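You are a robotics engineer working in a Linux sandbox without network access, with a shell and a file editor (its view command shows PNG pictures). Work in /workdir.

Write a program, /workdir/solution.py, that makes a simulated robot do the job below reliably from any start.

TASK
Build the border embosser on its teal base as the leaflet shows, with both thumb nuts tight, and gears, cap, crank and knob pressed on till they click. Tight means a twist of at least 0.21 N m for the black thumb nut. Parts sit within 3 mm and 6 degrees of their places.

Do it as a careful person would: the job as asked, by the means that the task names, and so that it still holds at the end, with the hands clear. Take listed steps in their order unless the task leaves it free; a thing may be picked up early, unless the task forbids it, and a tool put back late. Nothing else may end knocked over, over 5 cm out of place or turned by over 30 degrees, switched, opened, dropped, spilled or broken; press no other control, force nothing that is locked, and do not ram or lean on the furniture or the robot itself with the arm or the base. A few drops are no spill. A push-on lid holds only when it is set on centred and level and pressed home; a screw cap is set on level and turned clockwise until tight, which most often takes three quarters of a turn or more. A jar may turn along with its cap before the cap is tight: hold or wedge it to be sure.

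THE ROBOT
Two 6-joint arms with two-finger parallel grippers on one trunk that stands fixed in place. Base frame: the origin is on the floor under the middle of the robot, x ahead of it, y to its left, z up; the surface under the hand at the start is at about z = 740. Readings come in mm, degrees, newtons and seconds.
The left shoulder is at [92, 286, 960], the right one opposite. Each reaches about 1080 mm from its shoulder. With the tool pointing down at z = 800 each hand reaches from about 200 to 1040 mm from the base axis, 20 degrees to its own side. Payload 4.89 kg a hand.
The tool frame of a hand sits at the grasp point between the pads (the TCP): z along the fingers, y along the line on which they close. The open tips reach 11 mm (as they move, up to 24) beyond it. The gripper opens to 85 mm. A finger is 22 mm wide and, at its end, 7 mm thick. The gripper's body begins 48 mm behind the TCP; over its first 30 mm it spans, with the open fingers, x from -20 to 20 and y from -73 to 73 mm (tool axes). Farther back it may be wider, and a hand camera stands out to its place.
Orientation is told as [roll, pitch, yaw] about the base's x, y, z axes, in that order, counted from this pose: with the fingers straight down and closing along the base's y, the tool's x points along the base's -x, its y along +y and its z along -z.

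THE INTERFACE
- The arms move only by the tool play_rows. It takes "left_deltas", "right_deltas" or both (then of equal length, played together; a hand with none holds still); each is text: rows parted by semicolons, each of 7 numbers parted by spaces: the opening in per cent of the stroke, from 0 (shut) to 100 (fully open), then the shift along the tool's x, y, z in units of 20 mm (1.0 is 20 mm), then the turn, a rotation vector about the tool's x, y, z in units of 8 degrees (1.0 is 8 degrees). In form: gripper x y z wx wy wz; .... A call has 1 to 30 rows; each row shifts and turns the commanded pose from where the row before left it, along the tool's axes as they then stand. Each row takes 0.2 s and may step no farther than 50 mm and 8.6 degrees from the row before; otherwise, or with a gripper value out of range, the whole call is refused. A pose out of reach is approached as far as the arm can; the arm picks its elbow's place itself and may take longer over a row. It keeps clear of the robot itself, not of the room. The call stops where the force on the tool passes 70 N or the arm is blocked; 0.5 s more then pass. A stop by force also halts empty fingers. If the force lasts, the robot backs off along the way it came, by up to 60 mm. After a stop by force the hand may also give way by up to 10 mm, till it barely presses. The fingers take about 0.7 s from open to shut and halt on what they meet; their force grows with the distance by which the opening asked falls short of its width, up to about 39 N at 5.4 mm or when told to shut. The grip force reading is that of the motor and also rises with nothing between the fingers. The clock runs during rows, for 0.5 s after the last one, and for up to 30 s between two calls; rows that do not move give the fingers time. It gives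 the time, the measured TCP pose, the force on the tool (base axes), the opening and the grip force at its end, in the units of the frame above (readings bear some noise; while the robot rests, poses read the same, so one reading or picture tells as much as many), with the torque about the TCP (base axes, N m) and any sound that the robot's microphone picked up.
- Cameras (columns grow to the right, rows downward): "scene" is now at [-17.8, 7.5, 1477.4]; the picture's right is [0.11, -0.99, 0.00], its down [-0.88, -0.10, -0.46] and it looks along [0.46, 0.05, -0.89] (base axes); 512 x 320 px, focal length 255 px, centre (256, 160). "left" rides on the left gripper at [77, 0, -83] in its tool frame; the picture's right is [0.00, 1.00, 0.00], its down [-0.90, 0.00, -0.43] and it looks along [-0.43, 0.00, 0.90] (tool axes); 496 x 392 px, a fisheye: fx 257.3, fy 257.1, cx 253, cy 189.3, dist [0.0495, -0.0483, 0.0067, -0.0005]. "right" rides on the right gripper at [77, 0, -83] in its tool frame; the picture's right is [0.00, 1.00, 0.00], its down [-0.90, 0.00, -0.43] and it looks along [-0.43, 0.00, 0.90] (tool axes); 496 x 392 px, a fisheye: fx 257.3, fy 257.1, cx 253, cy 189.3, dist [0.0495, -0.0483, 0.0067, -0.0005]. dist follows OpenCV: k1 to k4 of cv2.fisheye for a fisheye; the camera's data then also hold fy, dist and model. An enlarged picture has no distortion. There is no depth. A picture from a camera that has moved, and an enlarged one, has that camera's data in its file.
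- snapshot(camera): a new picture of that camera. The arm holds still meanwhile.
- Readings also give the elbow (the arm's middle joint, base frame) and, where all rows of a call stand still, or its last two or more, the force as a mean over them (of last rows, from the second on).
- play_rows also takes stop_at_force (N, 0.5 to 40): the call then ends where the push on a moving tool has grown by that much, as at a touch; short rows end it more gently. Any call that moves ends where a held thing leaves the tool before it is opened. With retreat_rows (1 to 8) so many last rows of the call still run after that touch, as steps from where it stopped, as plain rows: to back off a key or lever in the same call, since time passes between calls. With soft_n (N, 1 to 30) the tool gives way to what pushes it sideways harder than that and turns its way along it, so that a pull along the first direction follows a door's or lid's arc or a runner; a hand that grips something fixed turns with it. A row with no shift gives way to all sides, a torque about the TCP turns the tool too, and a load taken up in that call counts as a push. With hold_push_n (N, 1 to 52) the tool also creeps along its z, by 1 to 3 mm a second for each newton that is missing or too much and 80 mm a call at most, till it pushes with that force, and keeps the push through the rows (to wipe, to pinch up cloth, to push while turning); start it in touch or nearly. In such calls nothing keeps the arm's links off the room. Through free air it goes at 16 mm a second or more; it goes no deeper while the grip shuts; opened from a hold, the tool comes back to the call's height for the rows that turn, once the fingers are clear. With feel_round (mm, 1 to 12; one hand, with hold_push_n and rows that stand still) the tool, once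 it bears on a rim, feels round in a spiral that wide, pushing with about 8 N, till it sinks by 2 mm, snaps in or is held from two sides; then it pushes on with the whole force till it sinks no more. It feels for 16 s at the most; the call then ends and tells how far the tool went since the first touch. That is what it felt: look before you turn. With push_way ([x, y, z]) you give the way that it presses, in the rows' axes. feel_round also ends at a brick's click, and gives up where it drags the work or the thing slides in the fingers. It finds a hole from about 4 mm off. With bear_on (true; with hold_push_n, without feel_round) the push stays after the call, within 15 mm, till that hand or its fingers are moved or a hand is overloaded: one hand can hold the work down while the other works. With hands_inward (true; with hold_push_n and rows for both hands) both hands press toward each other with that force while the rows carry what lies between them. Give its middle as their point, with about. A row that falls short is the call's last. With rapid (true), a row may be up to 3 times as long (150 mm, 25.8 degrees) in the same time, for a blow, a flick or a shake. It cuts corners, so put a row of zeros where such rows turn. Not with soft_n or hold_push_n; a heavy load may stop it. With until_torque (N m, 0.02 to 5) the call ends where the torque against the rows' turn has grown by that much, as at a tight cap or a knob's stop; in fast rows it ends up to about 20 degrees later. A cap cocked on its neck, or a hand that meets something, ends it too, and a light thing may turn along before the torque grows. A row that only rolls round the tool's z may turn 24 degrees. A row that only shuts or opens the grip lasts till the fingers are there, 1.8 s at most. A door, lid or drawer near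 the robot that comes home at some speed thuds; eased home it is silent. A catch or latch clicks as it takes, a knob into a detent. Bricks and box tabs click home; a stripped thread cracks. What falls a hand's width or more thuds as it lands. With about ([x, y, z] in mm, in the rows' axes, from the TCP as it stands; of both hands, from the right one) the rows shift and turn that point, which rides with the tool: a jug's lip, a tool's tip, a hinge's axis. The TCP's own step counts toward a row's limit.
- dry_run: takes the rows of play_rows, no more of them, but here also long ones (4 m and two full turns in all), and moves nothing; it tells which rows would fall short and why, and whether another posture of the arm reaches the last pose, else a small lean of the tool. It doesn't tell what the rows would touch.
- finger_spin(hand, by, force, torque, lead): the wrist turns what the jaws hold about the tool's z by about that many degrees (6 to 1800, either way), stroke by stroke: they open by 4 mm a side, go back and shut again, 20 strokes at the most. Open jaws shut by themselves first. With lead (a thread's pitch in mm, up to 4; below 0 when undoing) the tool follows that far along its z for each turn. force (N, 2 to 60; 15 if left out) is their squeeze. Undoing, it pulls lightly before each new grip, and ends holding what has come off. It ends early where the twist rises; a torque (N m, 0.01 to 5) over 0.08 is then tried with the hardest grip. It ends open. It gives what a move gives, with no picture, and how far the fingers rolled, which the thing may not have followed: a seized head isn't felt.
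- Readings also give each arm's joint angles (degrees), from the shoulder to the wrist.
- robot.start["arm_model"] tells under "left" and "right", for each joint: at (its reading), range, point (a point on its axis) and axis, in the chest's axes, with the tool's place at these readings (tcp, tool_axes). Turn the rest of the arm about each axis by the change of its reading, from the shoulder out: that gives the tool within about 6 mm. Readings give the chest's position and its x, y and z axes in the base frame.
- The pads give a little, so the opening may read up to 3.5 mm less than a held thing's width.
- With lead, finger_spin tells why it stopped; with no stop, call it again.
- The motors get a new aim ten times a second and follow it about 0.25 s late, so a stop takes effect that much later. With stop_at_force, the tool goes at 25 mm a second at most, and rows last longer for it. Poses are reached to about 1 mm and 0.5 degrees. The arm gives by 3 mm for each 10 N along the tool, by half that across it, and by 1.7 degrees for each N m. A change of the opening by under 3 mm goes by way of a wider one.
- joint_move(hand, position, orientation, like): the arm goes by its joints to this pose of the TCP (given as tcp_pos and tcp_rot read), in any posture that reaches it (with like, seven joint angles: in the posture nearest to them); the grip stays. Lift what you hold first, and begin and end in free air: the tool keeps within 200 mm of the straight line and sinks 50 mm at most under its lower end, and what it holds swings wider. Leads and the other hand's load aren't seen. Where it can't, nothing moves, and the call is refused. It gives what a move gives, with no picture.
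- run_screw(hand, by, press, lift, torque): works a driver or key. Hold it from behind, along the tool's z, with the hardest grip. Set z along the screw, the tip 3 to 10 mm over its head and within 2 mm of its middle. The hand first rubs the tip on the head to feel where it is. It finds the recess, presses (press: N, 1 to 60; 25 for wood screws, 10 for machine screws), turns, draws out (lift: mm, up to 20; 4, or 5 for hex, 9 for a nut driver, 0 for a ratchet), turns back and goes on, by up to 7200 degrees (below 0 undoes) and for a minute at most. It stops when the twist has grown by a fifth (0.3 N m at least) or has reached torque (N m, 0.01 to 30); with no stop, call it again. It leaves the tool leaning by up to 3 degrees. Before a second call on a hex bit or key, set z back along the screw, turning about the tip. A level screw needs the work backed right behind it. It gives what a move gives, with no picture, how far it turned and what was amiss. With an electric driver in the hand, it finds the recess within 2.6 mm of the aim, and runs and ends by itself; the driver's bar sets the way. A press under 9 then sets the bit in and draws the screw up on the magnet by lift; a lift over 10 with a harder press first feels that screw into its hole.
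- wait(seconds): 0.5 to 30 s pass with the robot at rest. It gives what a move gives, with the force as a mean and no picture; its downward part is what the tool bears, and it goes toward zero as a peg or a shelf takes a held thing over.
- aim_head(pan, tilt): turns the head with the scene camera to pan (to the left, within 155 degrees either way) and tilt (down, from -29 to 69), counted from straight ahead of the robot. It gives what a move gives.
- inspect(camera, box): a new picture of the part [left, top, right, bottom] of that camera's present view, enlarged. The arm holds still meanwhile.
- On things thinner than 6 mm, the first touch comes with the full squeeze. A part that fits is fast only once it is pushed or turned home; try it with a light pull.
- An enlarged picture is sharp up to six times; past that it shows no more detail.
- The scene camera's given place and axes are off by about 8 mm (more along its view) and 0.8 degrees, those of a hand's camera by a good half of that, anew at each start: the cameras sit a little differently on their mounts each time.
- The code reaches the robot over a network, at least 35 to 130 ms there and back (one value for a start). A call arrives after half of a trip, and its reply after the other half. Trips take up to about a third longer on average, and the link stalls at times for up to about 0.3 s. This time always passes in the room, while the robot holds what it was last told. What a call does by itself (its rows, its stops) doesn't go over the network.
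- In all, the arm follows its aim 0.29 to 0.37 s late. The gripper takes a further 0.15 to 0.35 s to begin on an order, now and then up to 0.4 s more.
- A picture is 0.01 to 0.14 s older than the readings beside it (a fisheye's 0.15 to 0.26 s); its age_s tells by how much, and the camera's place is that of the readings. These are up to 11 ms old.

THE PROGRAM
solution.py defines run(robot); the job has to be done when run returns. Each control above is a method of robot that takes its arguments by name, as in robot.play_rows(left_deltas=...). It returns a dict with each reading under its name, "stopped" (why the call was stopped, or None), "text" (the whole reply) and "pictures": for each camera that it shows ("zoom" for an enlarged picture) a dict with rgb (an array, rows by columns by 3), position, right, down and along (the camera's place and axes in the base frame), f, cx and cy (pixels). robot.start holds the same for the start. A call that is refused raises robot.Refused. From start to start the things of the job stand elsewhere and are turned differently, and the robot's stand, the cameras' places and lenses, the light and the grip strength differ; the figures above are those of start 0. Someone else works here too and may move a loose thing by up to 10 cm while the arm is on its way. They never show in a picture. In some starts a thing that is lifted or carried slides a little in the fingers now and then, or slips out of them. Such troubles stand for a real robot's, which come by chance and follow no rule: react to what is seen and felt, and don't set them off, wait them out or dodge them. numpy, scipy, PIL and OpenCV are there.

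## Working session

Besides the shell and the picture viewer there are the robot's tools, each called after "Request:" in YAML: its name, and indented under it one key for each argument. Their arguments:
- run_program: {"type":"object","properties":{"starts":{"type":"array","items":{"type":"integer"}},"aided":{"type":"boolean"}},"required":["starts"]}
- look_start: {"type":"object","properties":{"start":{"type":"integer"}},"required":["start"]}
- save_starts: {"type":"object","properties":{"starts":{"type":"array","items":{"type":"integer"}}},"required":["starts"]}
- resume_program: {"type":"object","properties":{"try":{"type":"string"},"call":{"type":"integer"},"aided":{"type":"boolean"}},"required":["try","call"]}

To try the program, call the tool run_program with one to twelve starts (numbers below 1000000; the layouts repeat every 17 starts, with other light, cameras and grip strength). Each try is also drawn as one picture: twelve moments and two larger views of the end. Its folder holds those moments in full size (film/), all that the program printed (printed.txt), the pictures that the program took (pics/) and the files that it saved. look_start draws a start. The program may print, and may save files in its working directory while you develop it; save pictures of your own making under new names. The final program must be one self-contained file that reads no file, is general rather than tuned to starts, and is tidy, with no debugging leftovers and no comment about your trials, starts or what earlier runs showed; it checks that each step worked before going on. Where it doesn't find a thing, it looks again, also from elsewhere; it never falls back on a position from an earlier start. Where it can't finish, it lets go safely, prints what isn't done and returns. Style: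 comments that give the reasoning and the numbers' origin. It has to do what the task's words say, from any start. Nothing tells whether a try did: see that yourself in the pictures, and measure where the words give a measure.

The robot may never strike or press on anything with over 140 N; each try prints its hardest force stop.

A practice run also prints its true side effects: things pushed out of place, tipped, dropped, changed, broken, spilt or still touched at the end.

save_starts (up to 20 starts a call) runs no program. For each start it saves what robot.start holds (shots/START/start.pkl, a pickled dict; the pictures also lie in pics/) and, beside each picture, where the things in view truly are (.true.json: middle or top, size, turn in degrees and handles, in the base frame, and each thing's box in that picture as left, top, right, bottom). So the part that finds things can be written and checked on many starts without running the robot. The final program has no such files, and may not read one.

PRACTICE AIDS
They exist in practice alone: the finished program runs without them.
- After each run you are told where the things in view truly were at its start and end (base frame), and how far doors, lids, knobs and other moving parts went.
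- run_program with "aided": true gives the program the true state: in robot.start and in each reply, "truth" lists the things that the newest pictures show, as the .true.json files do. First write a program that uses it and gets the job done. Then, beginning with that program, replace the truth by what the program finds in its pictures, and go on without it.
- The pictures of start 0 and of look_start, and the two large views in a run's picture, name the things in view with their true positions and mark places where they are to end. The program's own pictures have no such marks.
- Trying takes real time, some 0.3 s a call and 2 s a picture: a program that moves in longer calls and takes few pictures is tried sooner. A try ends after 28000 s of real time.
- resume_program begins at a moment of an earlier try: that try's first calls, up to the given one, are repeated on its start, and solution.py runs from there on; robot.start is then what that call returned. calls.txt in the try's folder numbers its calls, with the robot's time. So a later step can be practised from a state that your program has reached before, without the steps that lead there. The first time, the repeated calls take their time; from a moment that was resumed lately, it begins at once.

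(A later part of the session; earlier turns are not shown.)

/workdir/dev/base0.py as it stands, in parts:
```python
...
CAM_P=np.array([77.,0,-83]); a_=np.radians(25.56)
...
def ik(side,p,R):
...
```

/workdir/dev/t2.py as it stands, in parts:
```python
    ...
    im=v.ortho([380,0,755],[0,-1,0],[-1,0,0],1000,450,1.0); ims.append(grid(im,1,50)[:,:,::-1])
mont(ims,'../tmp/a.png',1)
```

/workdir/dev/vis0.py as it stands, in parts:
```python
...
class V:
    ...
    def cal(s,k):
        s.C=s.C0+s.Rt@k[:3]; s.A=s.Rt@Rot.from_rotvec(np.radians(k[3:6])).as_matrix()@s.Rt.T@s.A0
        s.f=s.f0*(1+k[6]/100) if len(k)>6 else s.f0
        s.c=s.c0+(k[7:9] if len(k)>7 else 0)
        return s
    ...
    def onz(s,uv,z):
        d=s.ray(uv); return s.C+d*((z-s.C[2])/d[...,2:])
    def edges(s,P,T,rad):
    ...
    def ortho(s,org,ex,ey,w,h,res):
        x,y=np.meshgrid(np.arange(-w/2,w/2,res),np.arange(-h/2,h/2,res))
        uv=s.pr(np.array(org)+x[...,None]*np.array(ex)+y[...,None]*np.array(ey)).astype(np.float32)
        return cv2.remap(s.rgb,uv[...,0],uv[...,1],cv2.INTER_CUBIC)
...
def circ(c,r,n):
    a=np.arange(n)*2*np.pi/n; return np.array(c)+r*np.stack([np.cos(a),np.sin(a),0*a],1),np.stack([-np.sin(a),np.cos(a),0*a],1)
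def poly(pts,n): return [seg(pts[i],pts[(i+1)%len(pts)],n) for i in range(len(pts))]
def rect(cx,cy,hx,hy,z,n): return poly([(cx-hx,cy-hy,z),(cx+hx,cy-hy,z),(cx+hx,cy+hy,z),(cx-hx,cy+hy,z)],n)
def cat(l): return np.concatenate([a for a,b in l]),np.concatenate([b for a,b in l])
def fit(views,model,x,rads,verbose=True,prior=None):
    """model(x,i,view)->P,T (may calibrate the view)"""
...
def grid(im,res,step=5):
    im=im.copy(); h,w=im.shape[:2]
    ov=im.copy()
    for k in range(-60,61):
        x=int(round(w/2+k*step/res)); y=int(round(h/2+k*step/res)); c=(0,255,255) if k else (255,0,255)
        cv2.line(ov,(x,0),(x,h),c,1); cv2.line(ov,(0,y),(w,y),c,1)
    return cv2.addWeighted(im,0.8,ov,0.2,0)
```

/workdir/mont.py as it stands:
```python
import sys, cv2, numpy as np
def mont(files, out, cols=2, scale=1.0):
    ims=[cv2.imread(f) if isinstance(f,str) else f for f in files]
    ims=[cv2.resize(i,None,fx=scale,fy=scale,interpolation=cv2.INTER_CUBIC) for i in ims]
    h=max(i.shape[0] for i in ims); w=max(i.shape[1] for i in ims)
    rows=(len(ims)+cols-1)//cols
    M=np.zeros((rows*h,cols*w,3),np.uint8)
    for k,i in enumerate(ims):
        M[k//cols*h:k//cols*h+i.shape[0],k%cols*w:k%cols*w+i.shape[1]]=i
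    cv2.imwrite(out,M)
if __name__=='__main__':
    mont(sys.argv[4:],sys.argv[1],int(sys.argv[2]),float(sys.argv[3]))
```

```bash
cd /workdir/dev; cat >> base0.py <<'EOF'
def jac(side,p,R):
    """axes and points of the six joints"""
    s=1 if side=='left' else -1
    q=np.radians(ik(side,p,R)); O=np.array([60,420*s,960.]); az=-s*q[0]
    n=np.array([-np.sin(az),np.cos(az),0]); u=np.array([np.cos(az),np.sin(az),0]); z=R[:,2]; W=p-242*z
    a=np.cross(z,n); a/=np.linalg.norm(a)
    return np.array([[0,0,1],n,n,n,a,z]),np.array([O,O,O+425*(np.sin(q[1])*u+[0,0,np.cos(q[1])]),W-100*a,W,W]),q
EOF
cat > t3.py <<'EOF'
from vis0 import *
L=pickle.load(open('../runs/007_start16/log.pkl','rb'))
E=[e for e in L if e['tag']=='base']
vs=[V(e['pic']) for e in E]
g0=np.array([47.48,89,15.83,6.18,32.62,6.33,15.2,-59.39,-56.34,-42.32,11.84])
def shape(g):
    hx,hy,hd,hr,sx,sa,sb,hx0,t0,t1,tw=g
    return cat(poly([(hx0,-hy,0),(hx,-hy,0),(hx,hy,0),(hx0,hy,0)],14)+[circ((0,hd,0),hr,20),circ((0,-hd,0),hr,20)]+rect(sx,0,sa,sb,0,6)+rect(-sx,0,sa,sb,0,6)+poly([(t0,-tw,0),(t0,tw,0),(t1,0,0)],6))
P0,T=shape(g0); P=P0+[477,-20,767]; obs=[]
for e,v in zip(E,vs):
    def m(k,i,v): v.cal(k); return P,T
    k=fit([v],m,np.zeros(6),[12,8,6,4,3,2,2],verbose=False)
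    obs.append(v.edges(P,T,2))
J=[jac(e['side'],e['p'],e['R']) for e in E]
for side in('left','right'):
  I=[i for i in range(14) if E[i]['side']==side]
  def res(x,pr,split=False):
    P=P0@Rot.from_rotvec(np.radians(x[3:6])).as_matrix().T+x[:3]; r=[]
    for i in I:
        v=vs[i]; v.cal(x[6:13]); Rb=Rot.from_rotvec(np.radians(x[13:16])).as_matrix()
        tcp=v.C0-v.Rt@CAM_P; v.A=Rb@v.A; v.C=tcp+Rb@(v.C-tcp)+x[22]*(E[i]['p']-tcp-bias)
        ax,pt,_=J[i]; dq=np.radians(x[16:22]); v.C=v.C+(np.cross(ax,v.C-pt)*dq[:,None]).sum(0); v.A=Rot.from_rotvec(dq@ax).as_matrix()@v.A
        q,n,ok=obs[i]; r.append(((v.pr(P)-q)*n).sum(1)[ok])
    if split: return r
    return np.concatenate(r+[(x-x0)/pr])
  bias=np.mean([E[i]['p']-(vs[i].C0-vs[i].Rt@CAM_P) for i in I],0)
  x0=np.r_[477,-20,767,np.zeros(20)]; e=1e-4
  for name,t,b,j,u in (('none',e,e,e,e),('tilt',2,e,e,e),('bias',e,2,e,e),('joint',e,e,.5,e),('tcp',e,e,e,2)):
    pr=np.r_[20,20,20,t,t,5,[30]*3+[5]*3+[3],[b]*3,[j]*6,u]
    x=least_squares(res,x0,args=(pr,),loss='soft_l1',f_scale=0.5,x_scale=np.minimum(pr,1)).x
    print(side,name,x[:6],x[6:13],x[13:],'\n    ',np.array([np.median(abs(r)) for r in res(x,pr,True)]))
EOF
python3 t3.py
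```

```text
left none [476.44 -20.67 767.55  -0.     0.     0.32] [-3.1   2.8  14.48 -0.05 -0.24 -0.29 -0.27] [ 0. -0. -0.  0. -0. -0. -0.  0.  0.  0.] 
     [0.33 0.32 0.18 0.19 0.26 0.2  0.27]
left tilt [476.46 -20.67 767.53  -0.02   0.23   0.34] [-3.9   2.9  14.75 -0.01 -0.11 -0.32 -0.51] [-0. -0. -0.  0. -0. -0. -0.  0.  0.  0.] 
     [0.34 0.31 0.17 0.16 0.26 0.21 0.27]
left bias [476.93 -20.98 767.78  -0.     0.    -0.22] [-4.13  3.72 14.99 -0.06 -0.1   0.13 -0.69] [-0.09 -0.16 -0.12  0.    0.    0.    0.   -0.    0.    0.  ] 
     [0.31 0.16 0.17 0.17 0.19 0.26 0.26]
left joint [476.93 -20.75 767.47  -0.     0.     0.19] [-3.94  3.01 15.37 -0.03 -0.17 -0.29 -0.75] [ 0.   -0.   -0.   -0.    0.02  0.02 -0.1   0.03  0.14  0.  ] 
     [0.28 0.25 0.17 0.15 0.27 0.27 0.21]
left tcp [476.46 -20.65 767.49  -0.     0.     0.37] [-3.07  2.76 14.45 -0.05 -0.24 -0.34 -0.23] [ 0.   -0.   -0.    0.   -0.   -0.   -0.    0.    0.    0.23] 
     [0.38 0.29 0.19 0.16 0.23 0.22 0.27]
right none [476.17 -19.53 765.97   0.     0.     0.63] [ 1.5  -1.   -8.15 -0.11 -0.14 -0.08  0.1 ] [ 0. -0. -0. -0.  0.  0.  0.  0. -0.  0.] 
     [0.2  0.28 0.21 0.23 0.13 0.21 0.28]
right tilt [476.18 -19.53 765.96   0.     0.15   0.62] [ 0.92 -1.13 -8.   -0.14 -0.05 -0.08 -0.04] [ 0. -0. -0. -0.  0.  0.  0.  0. -0.  0.] 
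     [0.19 0.27 0.22 0.22 0.16 0.21 0.26]
right bias [476.45 -19.63 766.1    0.     0.    -0.01] [ 0.88  0.16 -7.6  -0.1  -0.08  0.4  -0.2 ] [-0.02 -0.08 -0.16 -0.   -0.   -0.    0.    0.   -0.    0.  ] 
     [0.2  0.14 0.22 0.21 0.15 0.18 0.11]
right joint [475.91 -19.48 766.43   0.     0.     0.41] [ 1.4  -0.11 -8.   -0.07 -0.11  0.32  0.11] [-0.   -0.   -0.   -0.01 -0.14  0.11 -0.06  0.04 -0.2   0.  ] 
     [0.22 0.21 0.24 0.24 0.15 0.21 0.12]
right tcp [476.13 -19.52 765.92   0.     0.     0.42] [ 2.14 -0.6  -9.12 -0.13 -0.16  0.11  0.52] [ 0.   -0.   -0.   -0.   -0.    0.    0.   -0.   -0.    0.56] 
     [0.19 0.25 0.17 0.13 0.2  0.19 0.15]
```

```bash
cd /workdir/dev; cat >> vis0.py <<'EOF'
CAL7={'left':(np.array([-4.13,3.72,14.99,-0.06,-0.1,0.13,-0.69]),np.array([-0.09,-0.16,-0.12]),np.array([477,-20,767])-[476.93,-20.98,767.78]),
      'right':(np.array([0.88,0.16,-7.6,-0.1,-0.08,0.4,-0.2]),np.array([-0.02,-0.08,-0.16]),np.array([477,-20,767])-[476.45,-19.63,766.1])}
def v7(e):
    v=V(e['pic'],e['R']); k,b,d=CAL7[e['side']]; v.cal(k); Rb=Rot.from_rotvec(np.radians(b)).as_matrix()
    tcp=v.C0-v.Rt@CAM_P; v.A=Rb@v.A; v.C=tcp+Rb@(v.C-tcp)+d; return v
EOF
cat > t4.py <<'EOF'
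from vis0 import *
import sys; sys.path.insert(0,'..'); from mont import mont
L=pickle.load(open('../runs/007_start16/log.pkl','rb'))
ims=[]
for i in (49,52,55,58):
    e=L[i]; v=v7(e); p,R,w=e['other']
    im=v.ortho(p+R@[0,0,25],R[:,1],R[:,2],48,30,0.05); ims.append(grid(im,0.05,2)[:,:,::-1])
mont(ims,'../tmp/a.png',2)
ims=[]
for i,ex,h in ((28,0,25),(30,1,25),(31,1,25)):
    e=L[i]; v=v7(e); p,R,w=e['other']
    im=v.ortho(p+R@[0,0,-100],R[:,ex],R[:,2],240,300,0.4); ims.append(grid(im,0.4,20)[:,:,::-1])
mont(ims,'../tmp/b.png',3)
# tips and pads
for i in (33,35,37,39,41):
    e=L[i]; v=v7(e); p,R,w=e['other']
    im=v.ortho(p+R@[-11,0,0],R[:,1],R[:,2],130,80,0.1).mean(2); m=im<im[-5].mean()*0.75
    rows=np.where(m.any(1))[0]; z=rows.max()*0.1-40
    def ed(z): 
        r=m[int((z+40)/0.1)]; return np.round(np.where(np.diff(r.astype(int)))[0]*0.1-65,1)
    print(w,'tip',round(z,1),ed(z-3),ed(z-15),ed(z-35),ed(z-45))
EOF
python3 t4.py
```

```text
85.2 tip 39.9 [48.6 48.9 57.4 57.8 58.1 58.2] [48.6 48.8 57.3 57.8 58.2 58.3] [-48.9 -39.3  38.6  48.4  48.7  48.9  57.3  58.4] [-55.1 -39.2  38.7  54.5  57.4  57.9]
51.1 tip 39.9 [50.  50.4 58.9 59.3 59.6 59.7] [50.1 50.3 58.8 59.3] [-38.1 -23.3  23.5  38.3  50.   50.2  58.6  59.7] [-38.2 -23.3  23.5  38.3  58.7  59.2]
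25.0 tip 39.9 [49.5 49.8 58.3 58.8] [49.4 49.7 58.2 58.6] [-25.7 -11.7  11.4  25.5  49.2  49.4  57.8  58.6] [-25.7 -11.7  11.5  12.   12.1  25.5  49.2  49.3  57.8  57.9  58.4  58.8]
12.4 tip 39.9 [49.2 49.6 58.  58.4] [49.3 49.5 58.  58.4] [-19.4  -5.8   5.4  19.1  49.2  49.5  57.8  58.9] [-19.4  -5.9   5.5  19.   57.8  58.3]
0.0 tip 39.9 [48.1 48.4 56.8 57.4] [48.  48.4 56.8 57.3] [-12.5  12.2  48.1  48.3  56.6  57.8] [-12.5  12.2  48.1  48.3  56.8  57.2]
```

View /workdir/tmp/a.png

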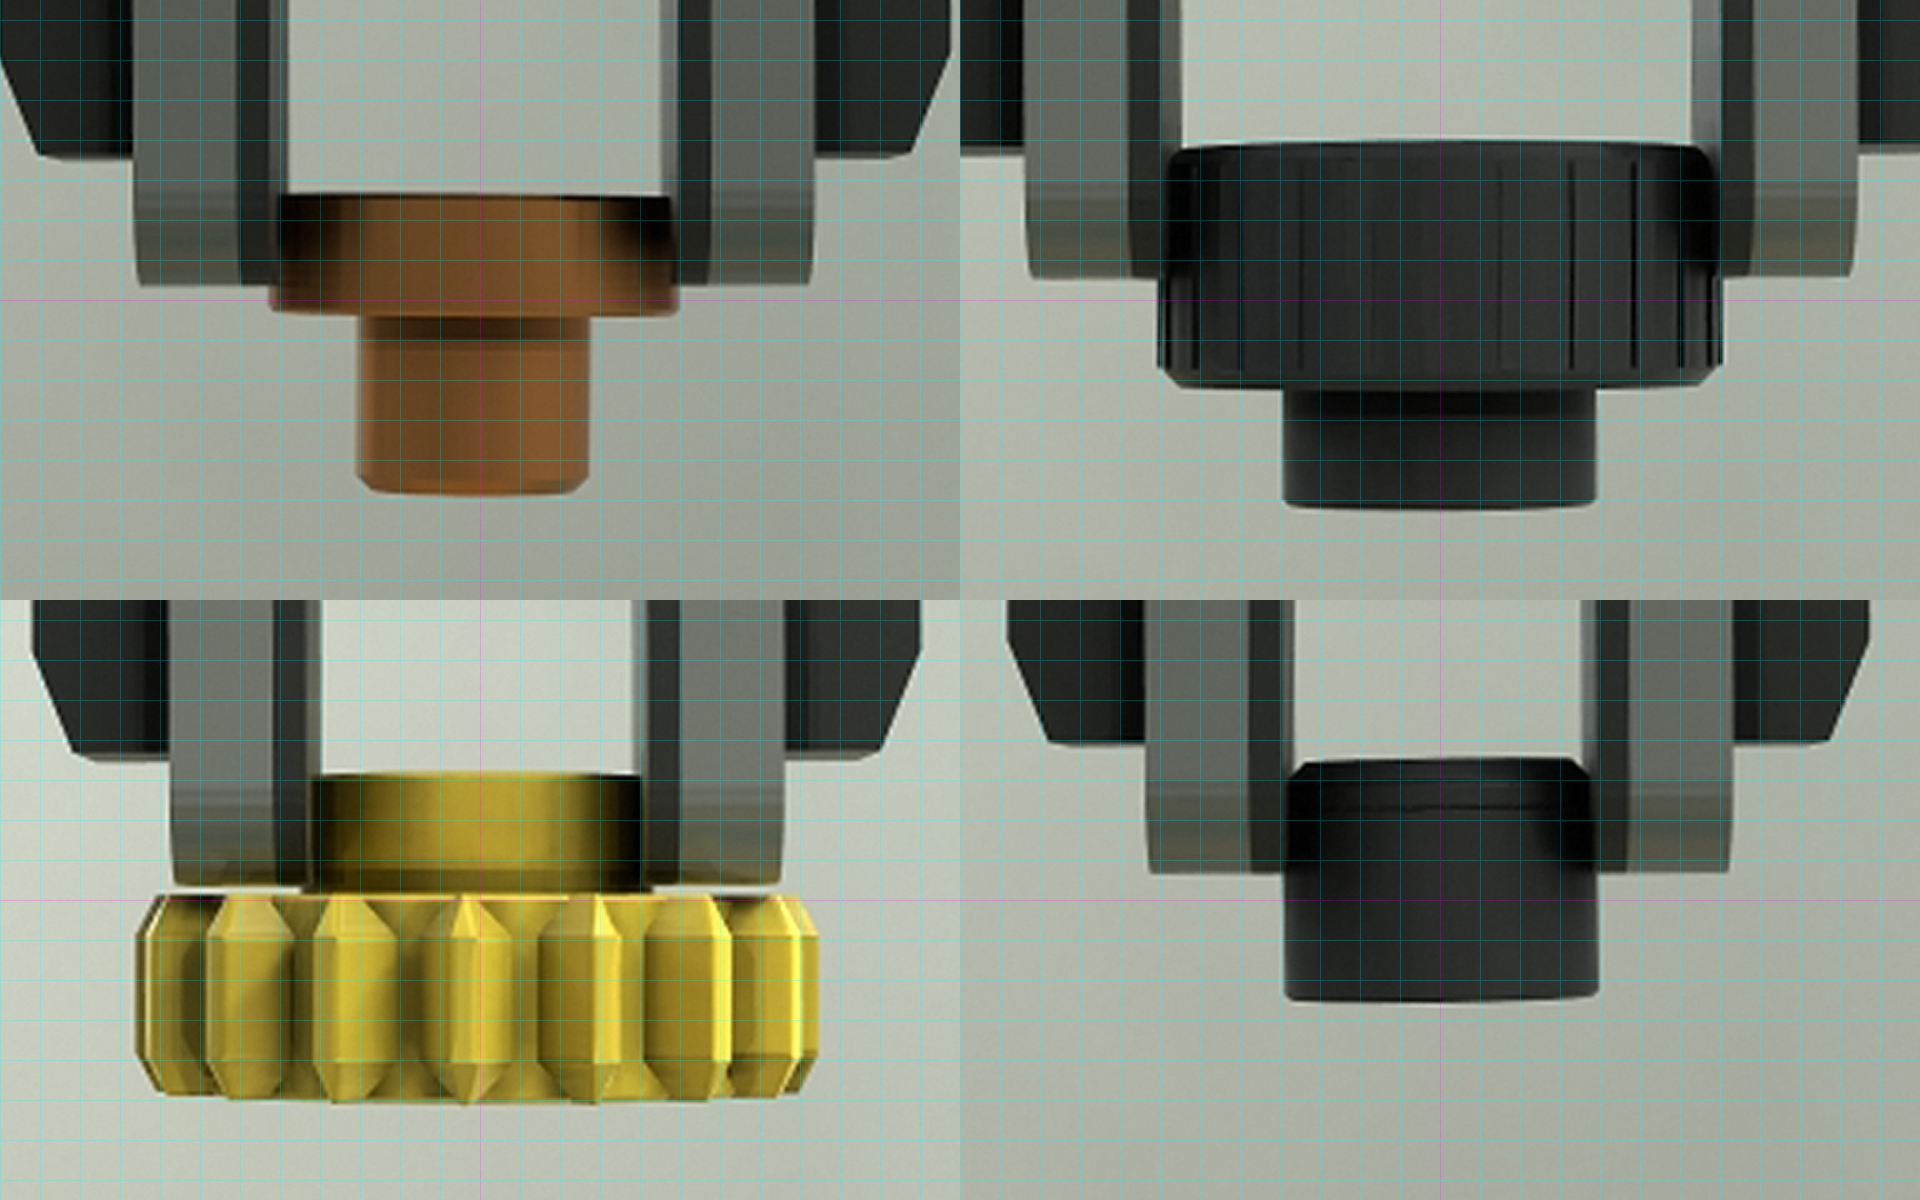

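View /workdir/tmp/b.png

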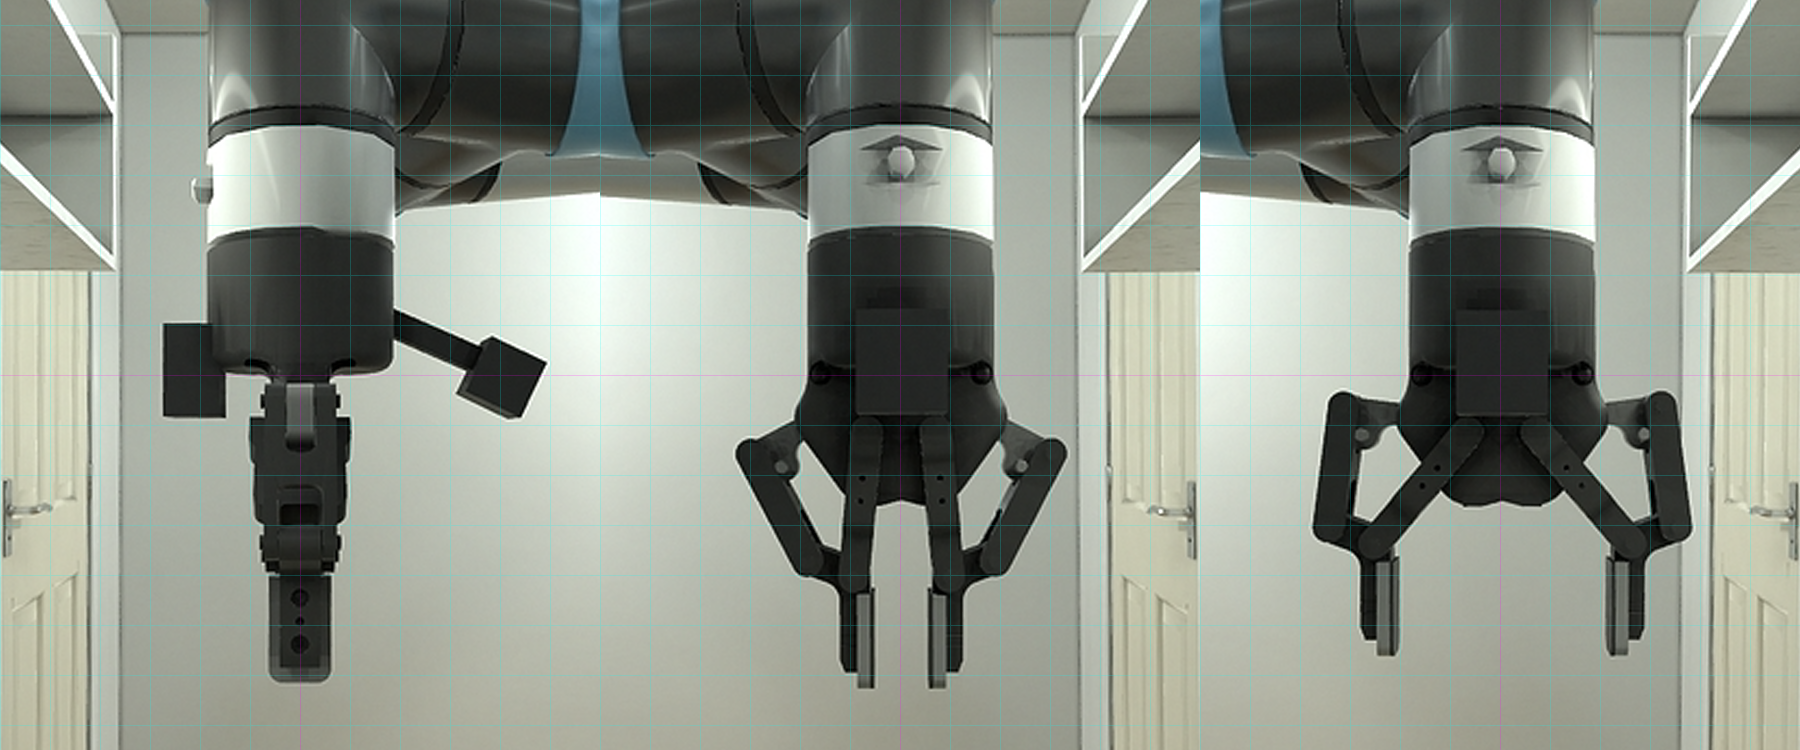

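```bash
cd /workdir/dev
cat > t4.py <<'EOF'
from vis0 import *
import sys; sys.path.insert(0,'..'); from mont import mont
L=pickle.load(open('../runs/007_start16/log.pkl','rb'))
ims=[]
for i,zc in ((43,35),(46,35),(61,40),(61,95)):
    e=L[i]; v=v7(e); p,R,w=e['other']
    im=v.ortho(p+R@[0,0,zc],R[:,1],R[:,2],36,70,0.1); ims.append(grid(im,0.1,5)[:,:,::-1])
e=L[23]; v=v7(e); print(v7(L[22]).onz([253*0+259,330],772))
mont(ims,'../tmp/a.png',4)
ims=[]
for i,c in ((11,-200),(24,160)):
    v=v7(L[i]); im=v.ortho([477-60,-20+(-190 if i==11 else 190),751],[0,1,0],[1,0,0],300,300,0.33); ims.append(grid(im,0.33,20)[:,:,::-1])
mont(ims,'../tmp/b.png',2)
v=v7(L[9]); im=v.ortho([335,-255,760],[0,1,0],[1,0,0],70,90,0.1); cv2.imwrite('../tmp/c.png',grid(im,0.1,5)[:,:,::-1])
EOF
python3 t4.py; cd ..; python3 mont.py tmp/a.png 2 1 tmp/a.png tmp/c.png; python3 -c "
import cv2; cv2.imwrite('tmp/a.png',cv2.imread('tmp/a.png')[:,:2140])"
```

```text
[570.74 312.08 772.  ]
```

View /workdir/tmp/a.png

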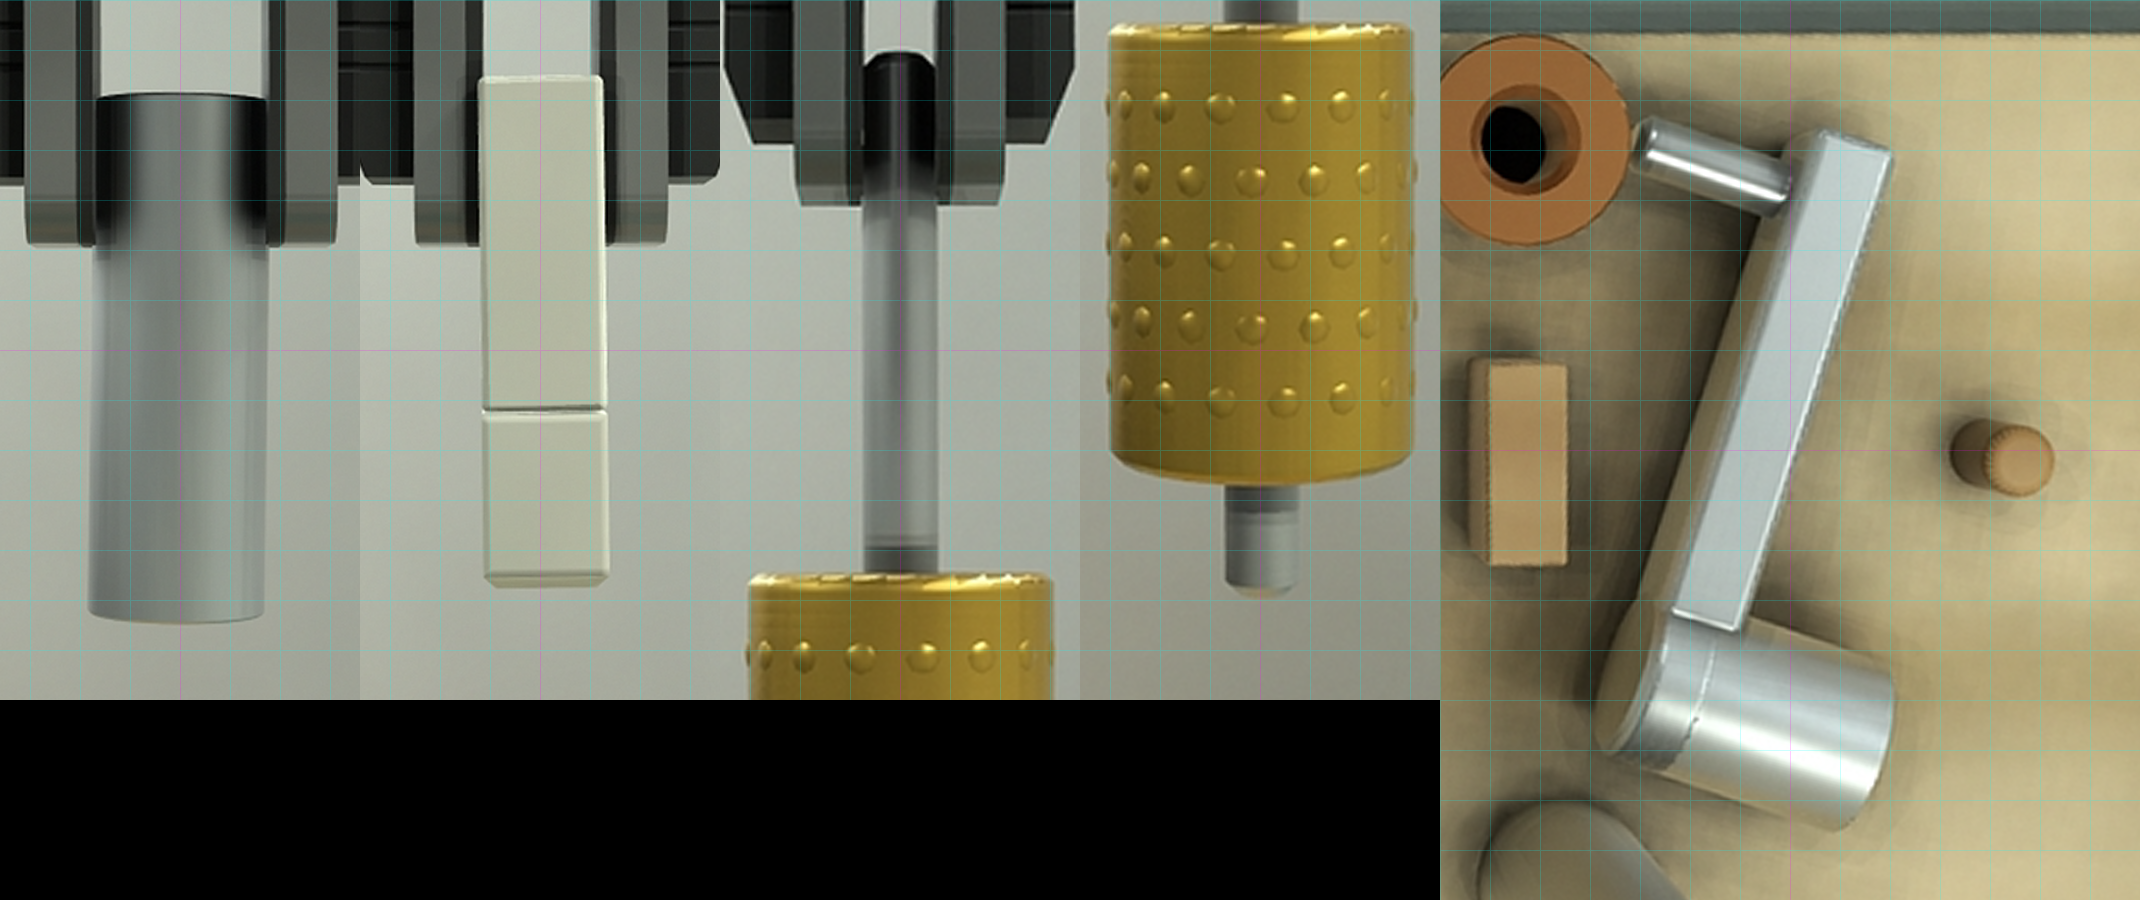

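View /workdir/tmp/b.png

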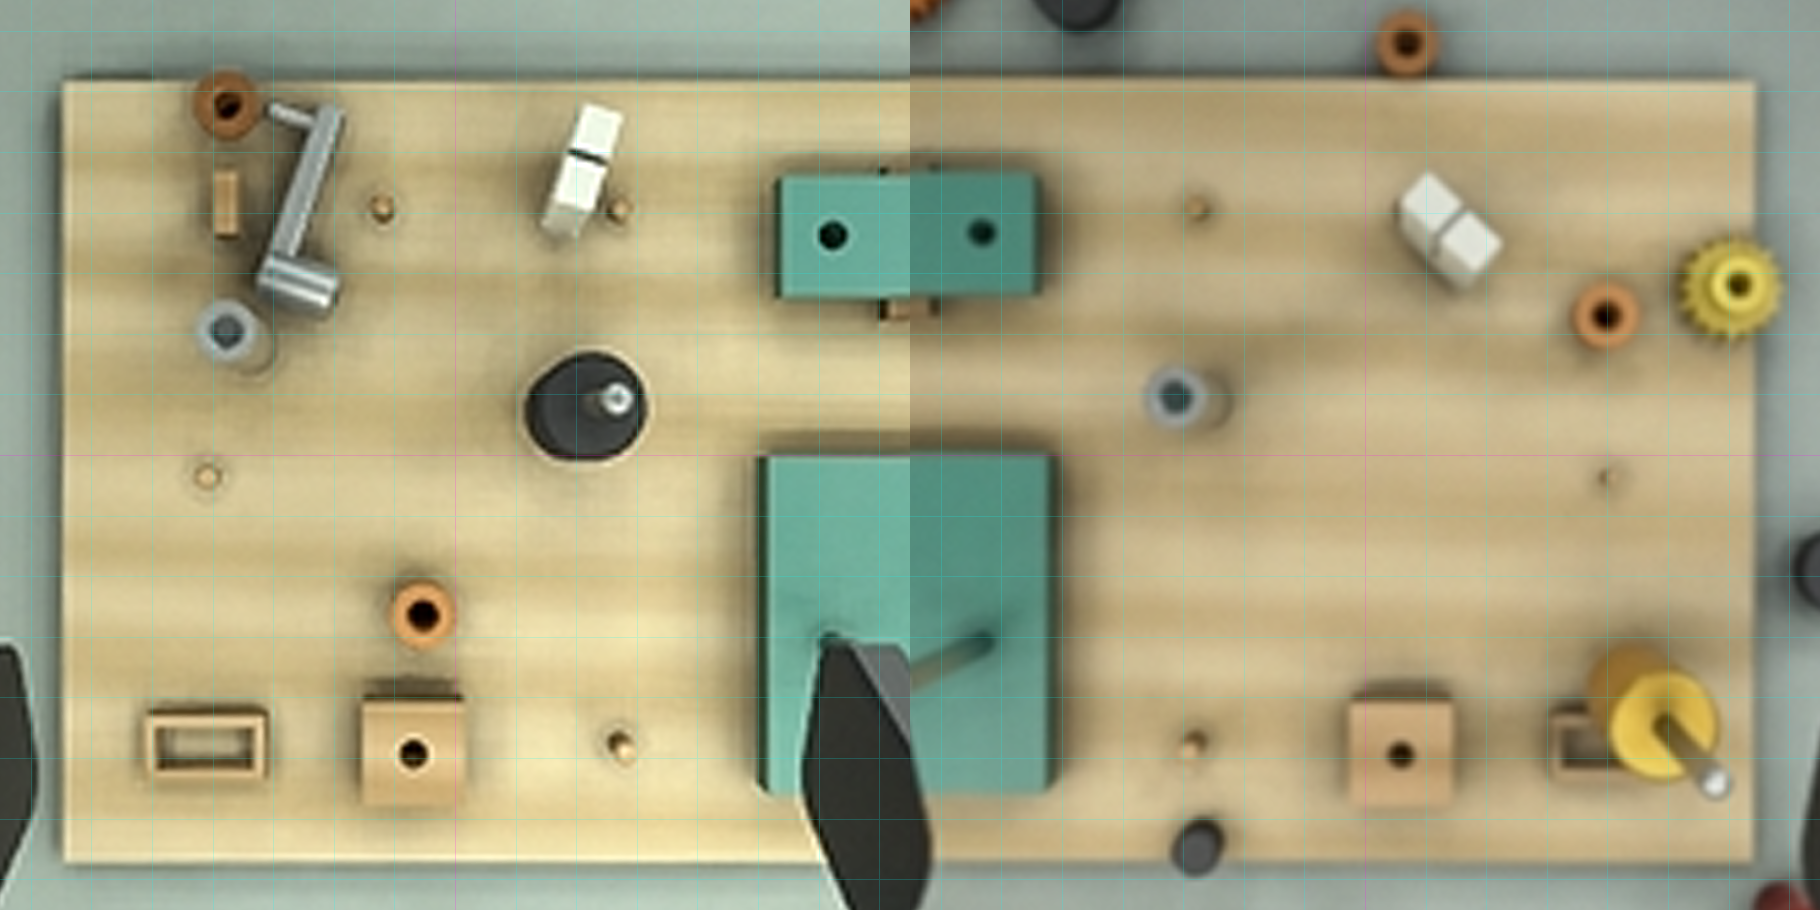

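```bash
cd /workdir
cd dev; cat > t4.py <<'EOF'
from vis0 import *
import sys; sys.path.insert(0,'..'); from mont import mont
L=pickle.load(open('../runs/007_start16/log.pkl','rb'))
ims=[]
for i in (13,14,26,27):
    im=cv2.resize(L[i]['pic']['rgb'],None,fx=1.7,fy=1.7,interpolation=cv2.INTER_CUBIC)
    for k in range(0,500,50):
        cv2.putText(im,str(k),(int(k*1.7),12),0,0.45,(255,0,255),1); cv2.putText(im,str(k),(0,int(k*1.7)),0,0.45,(255,0,255),1)
        for j in range(0,500,50): cv2.circle(im,(int(k*1.7),int(j*1.7)),1,(255,0,255),-1)
    ims.append(im[:700,:,::-1])
mont([ims[1],ims[2]],'../tmp/a.png',2)
EOF
python3 t4.py
```

```text
(no output)
```

View /workdir/tmp/a.png

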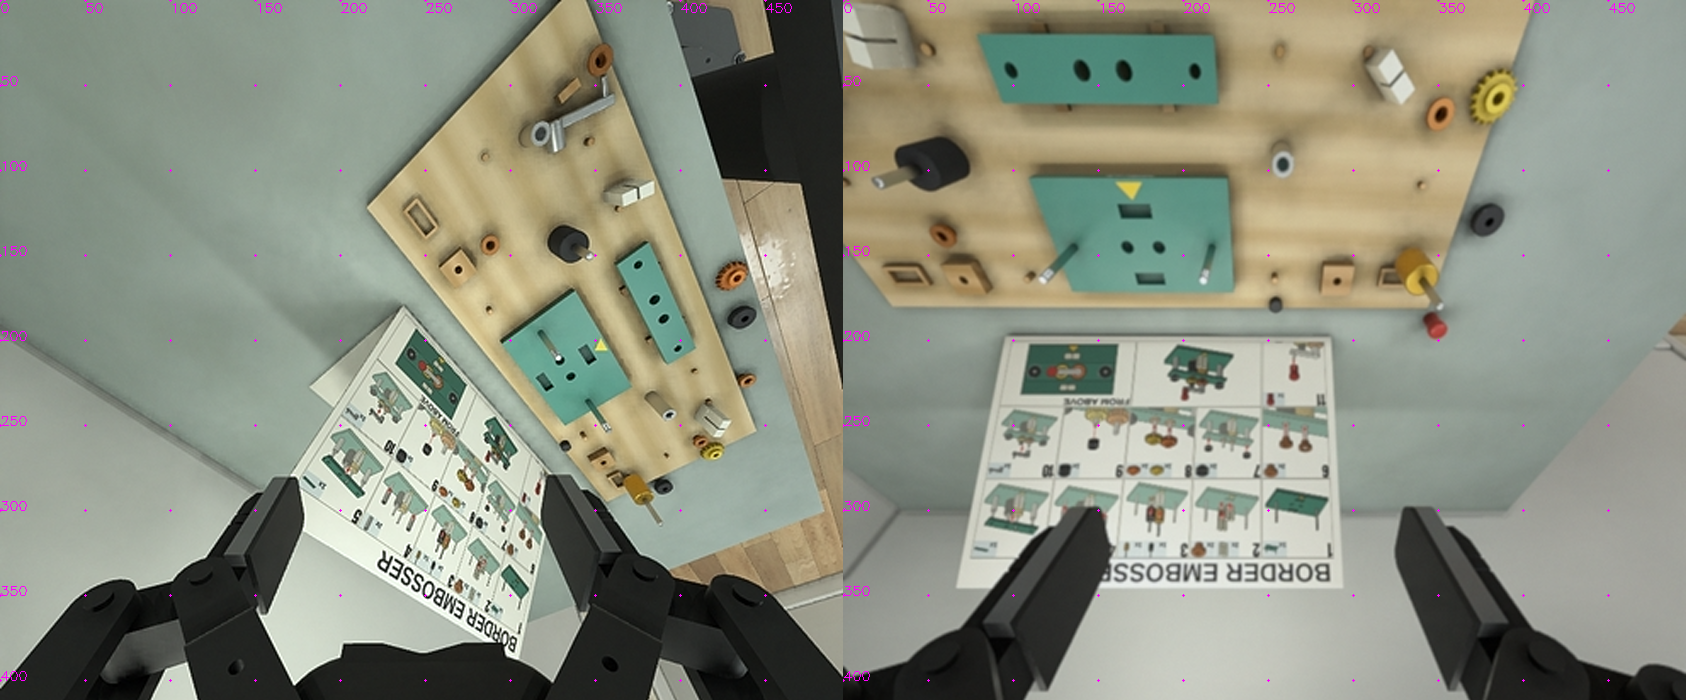

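```bash
cd /workdir/dev; cat > t4.py <<'EOF'
from vis0 import *
L=pickle.load(open('../runs/007_start16/log.pkl','rb'))
O=np.array([477,-20,740]); a=v7(L[14]); b=v7(L[26])
pa=lambda x,y,z=740:a.onz(np.array([x,y])/1.7,z)-O
pb=lambda x,y,z=740:b.onz(np.array([x-843,y])/1.7,z)-O
print('bottom',pb(1007,335),pb(1333,335),pa(403,306),'stand',pa(310,387))
for z in range(900,1060,20): print(pb(957,587,z),pb(1343,588,z))
print('front',pa(672,30),pa(823,512),'far',pb(1506,510),pb(900,510),pb(1686,335),'right',pa(0,318),pa(260,470))
EOF
python3 t4.py
```

```text
bottom [ 120.94 -210.84    0.  ] [121.28 213.89   0.  ] [ 121.74 -206.56    0.  ] stand [ 312.41 -206.8     0.  ]
[ 555.74 -443.92  160.  ] [564.49 271.26 160.  ]
[ 500.59 -398.89  180.  ] [508.64 259.5  180.  ]
[ 445.43 -353.86  200.  ] [452.79 247.75 200.  ]
[ 390.28 -308.83  220.  ] [396.95 235.99 220.  ]
[ 335.13 -263.79  240.  ] [341.1  224.23 240.  ]
[ 279.97 -218.76  260.  ] [285.25 212.47 260.  ]
[ 224.82 -173.73  280.  ] [229.4  200.72 280.  ]
[ 169.66 -128.7   300.  ] [173.55 188.96 300.  ]
front [-238.63 -234.83    0.  ] [-238.98  646.39    0.  ] far [557.78 648.     0.  ] [ 553.87 -659.41    0.  ] [121.65 675.85   0.  ] right [ 544.48 -547.05    0.  ] [ 514.98 -154.26    0.  ]
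```

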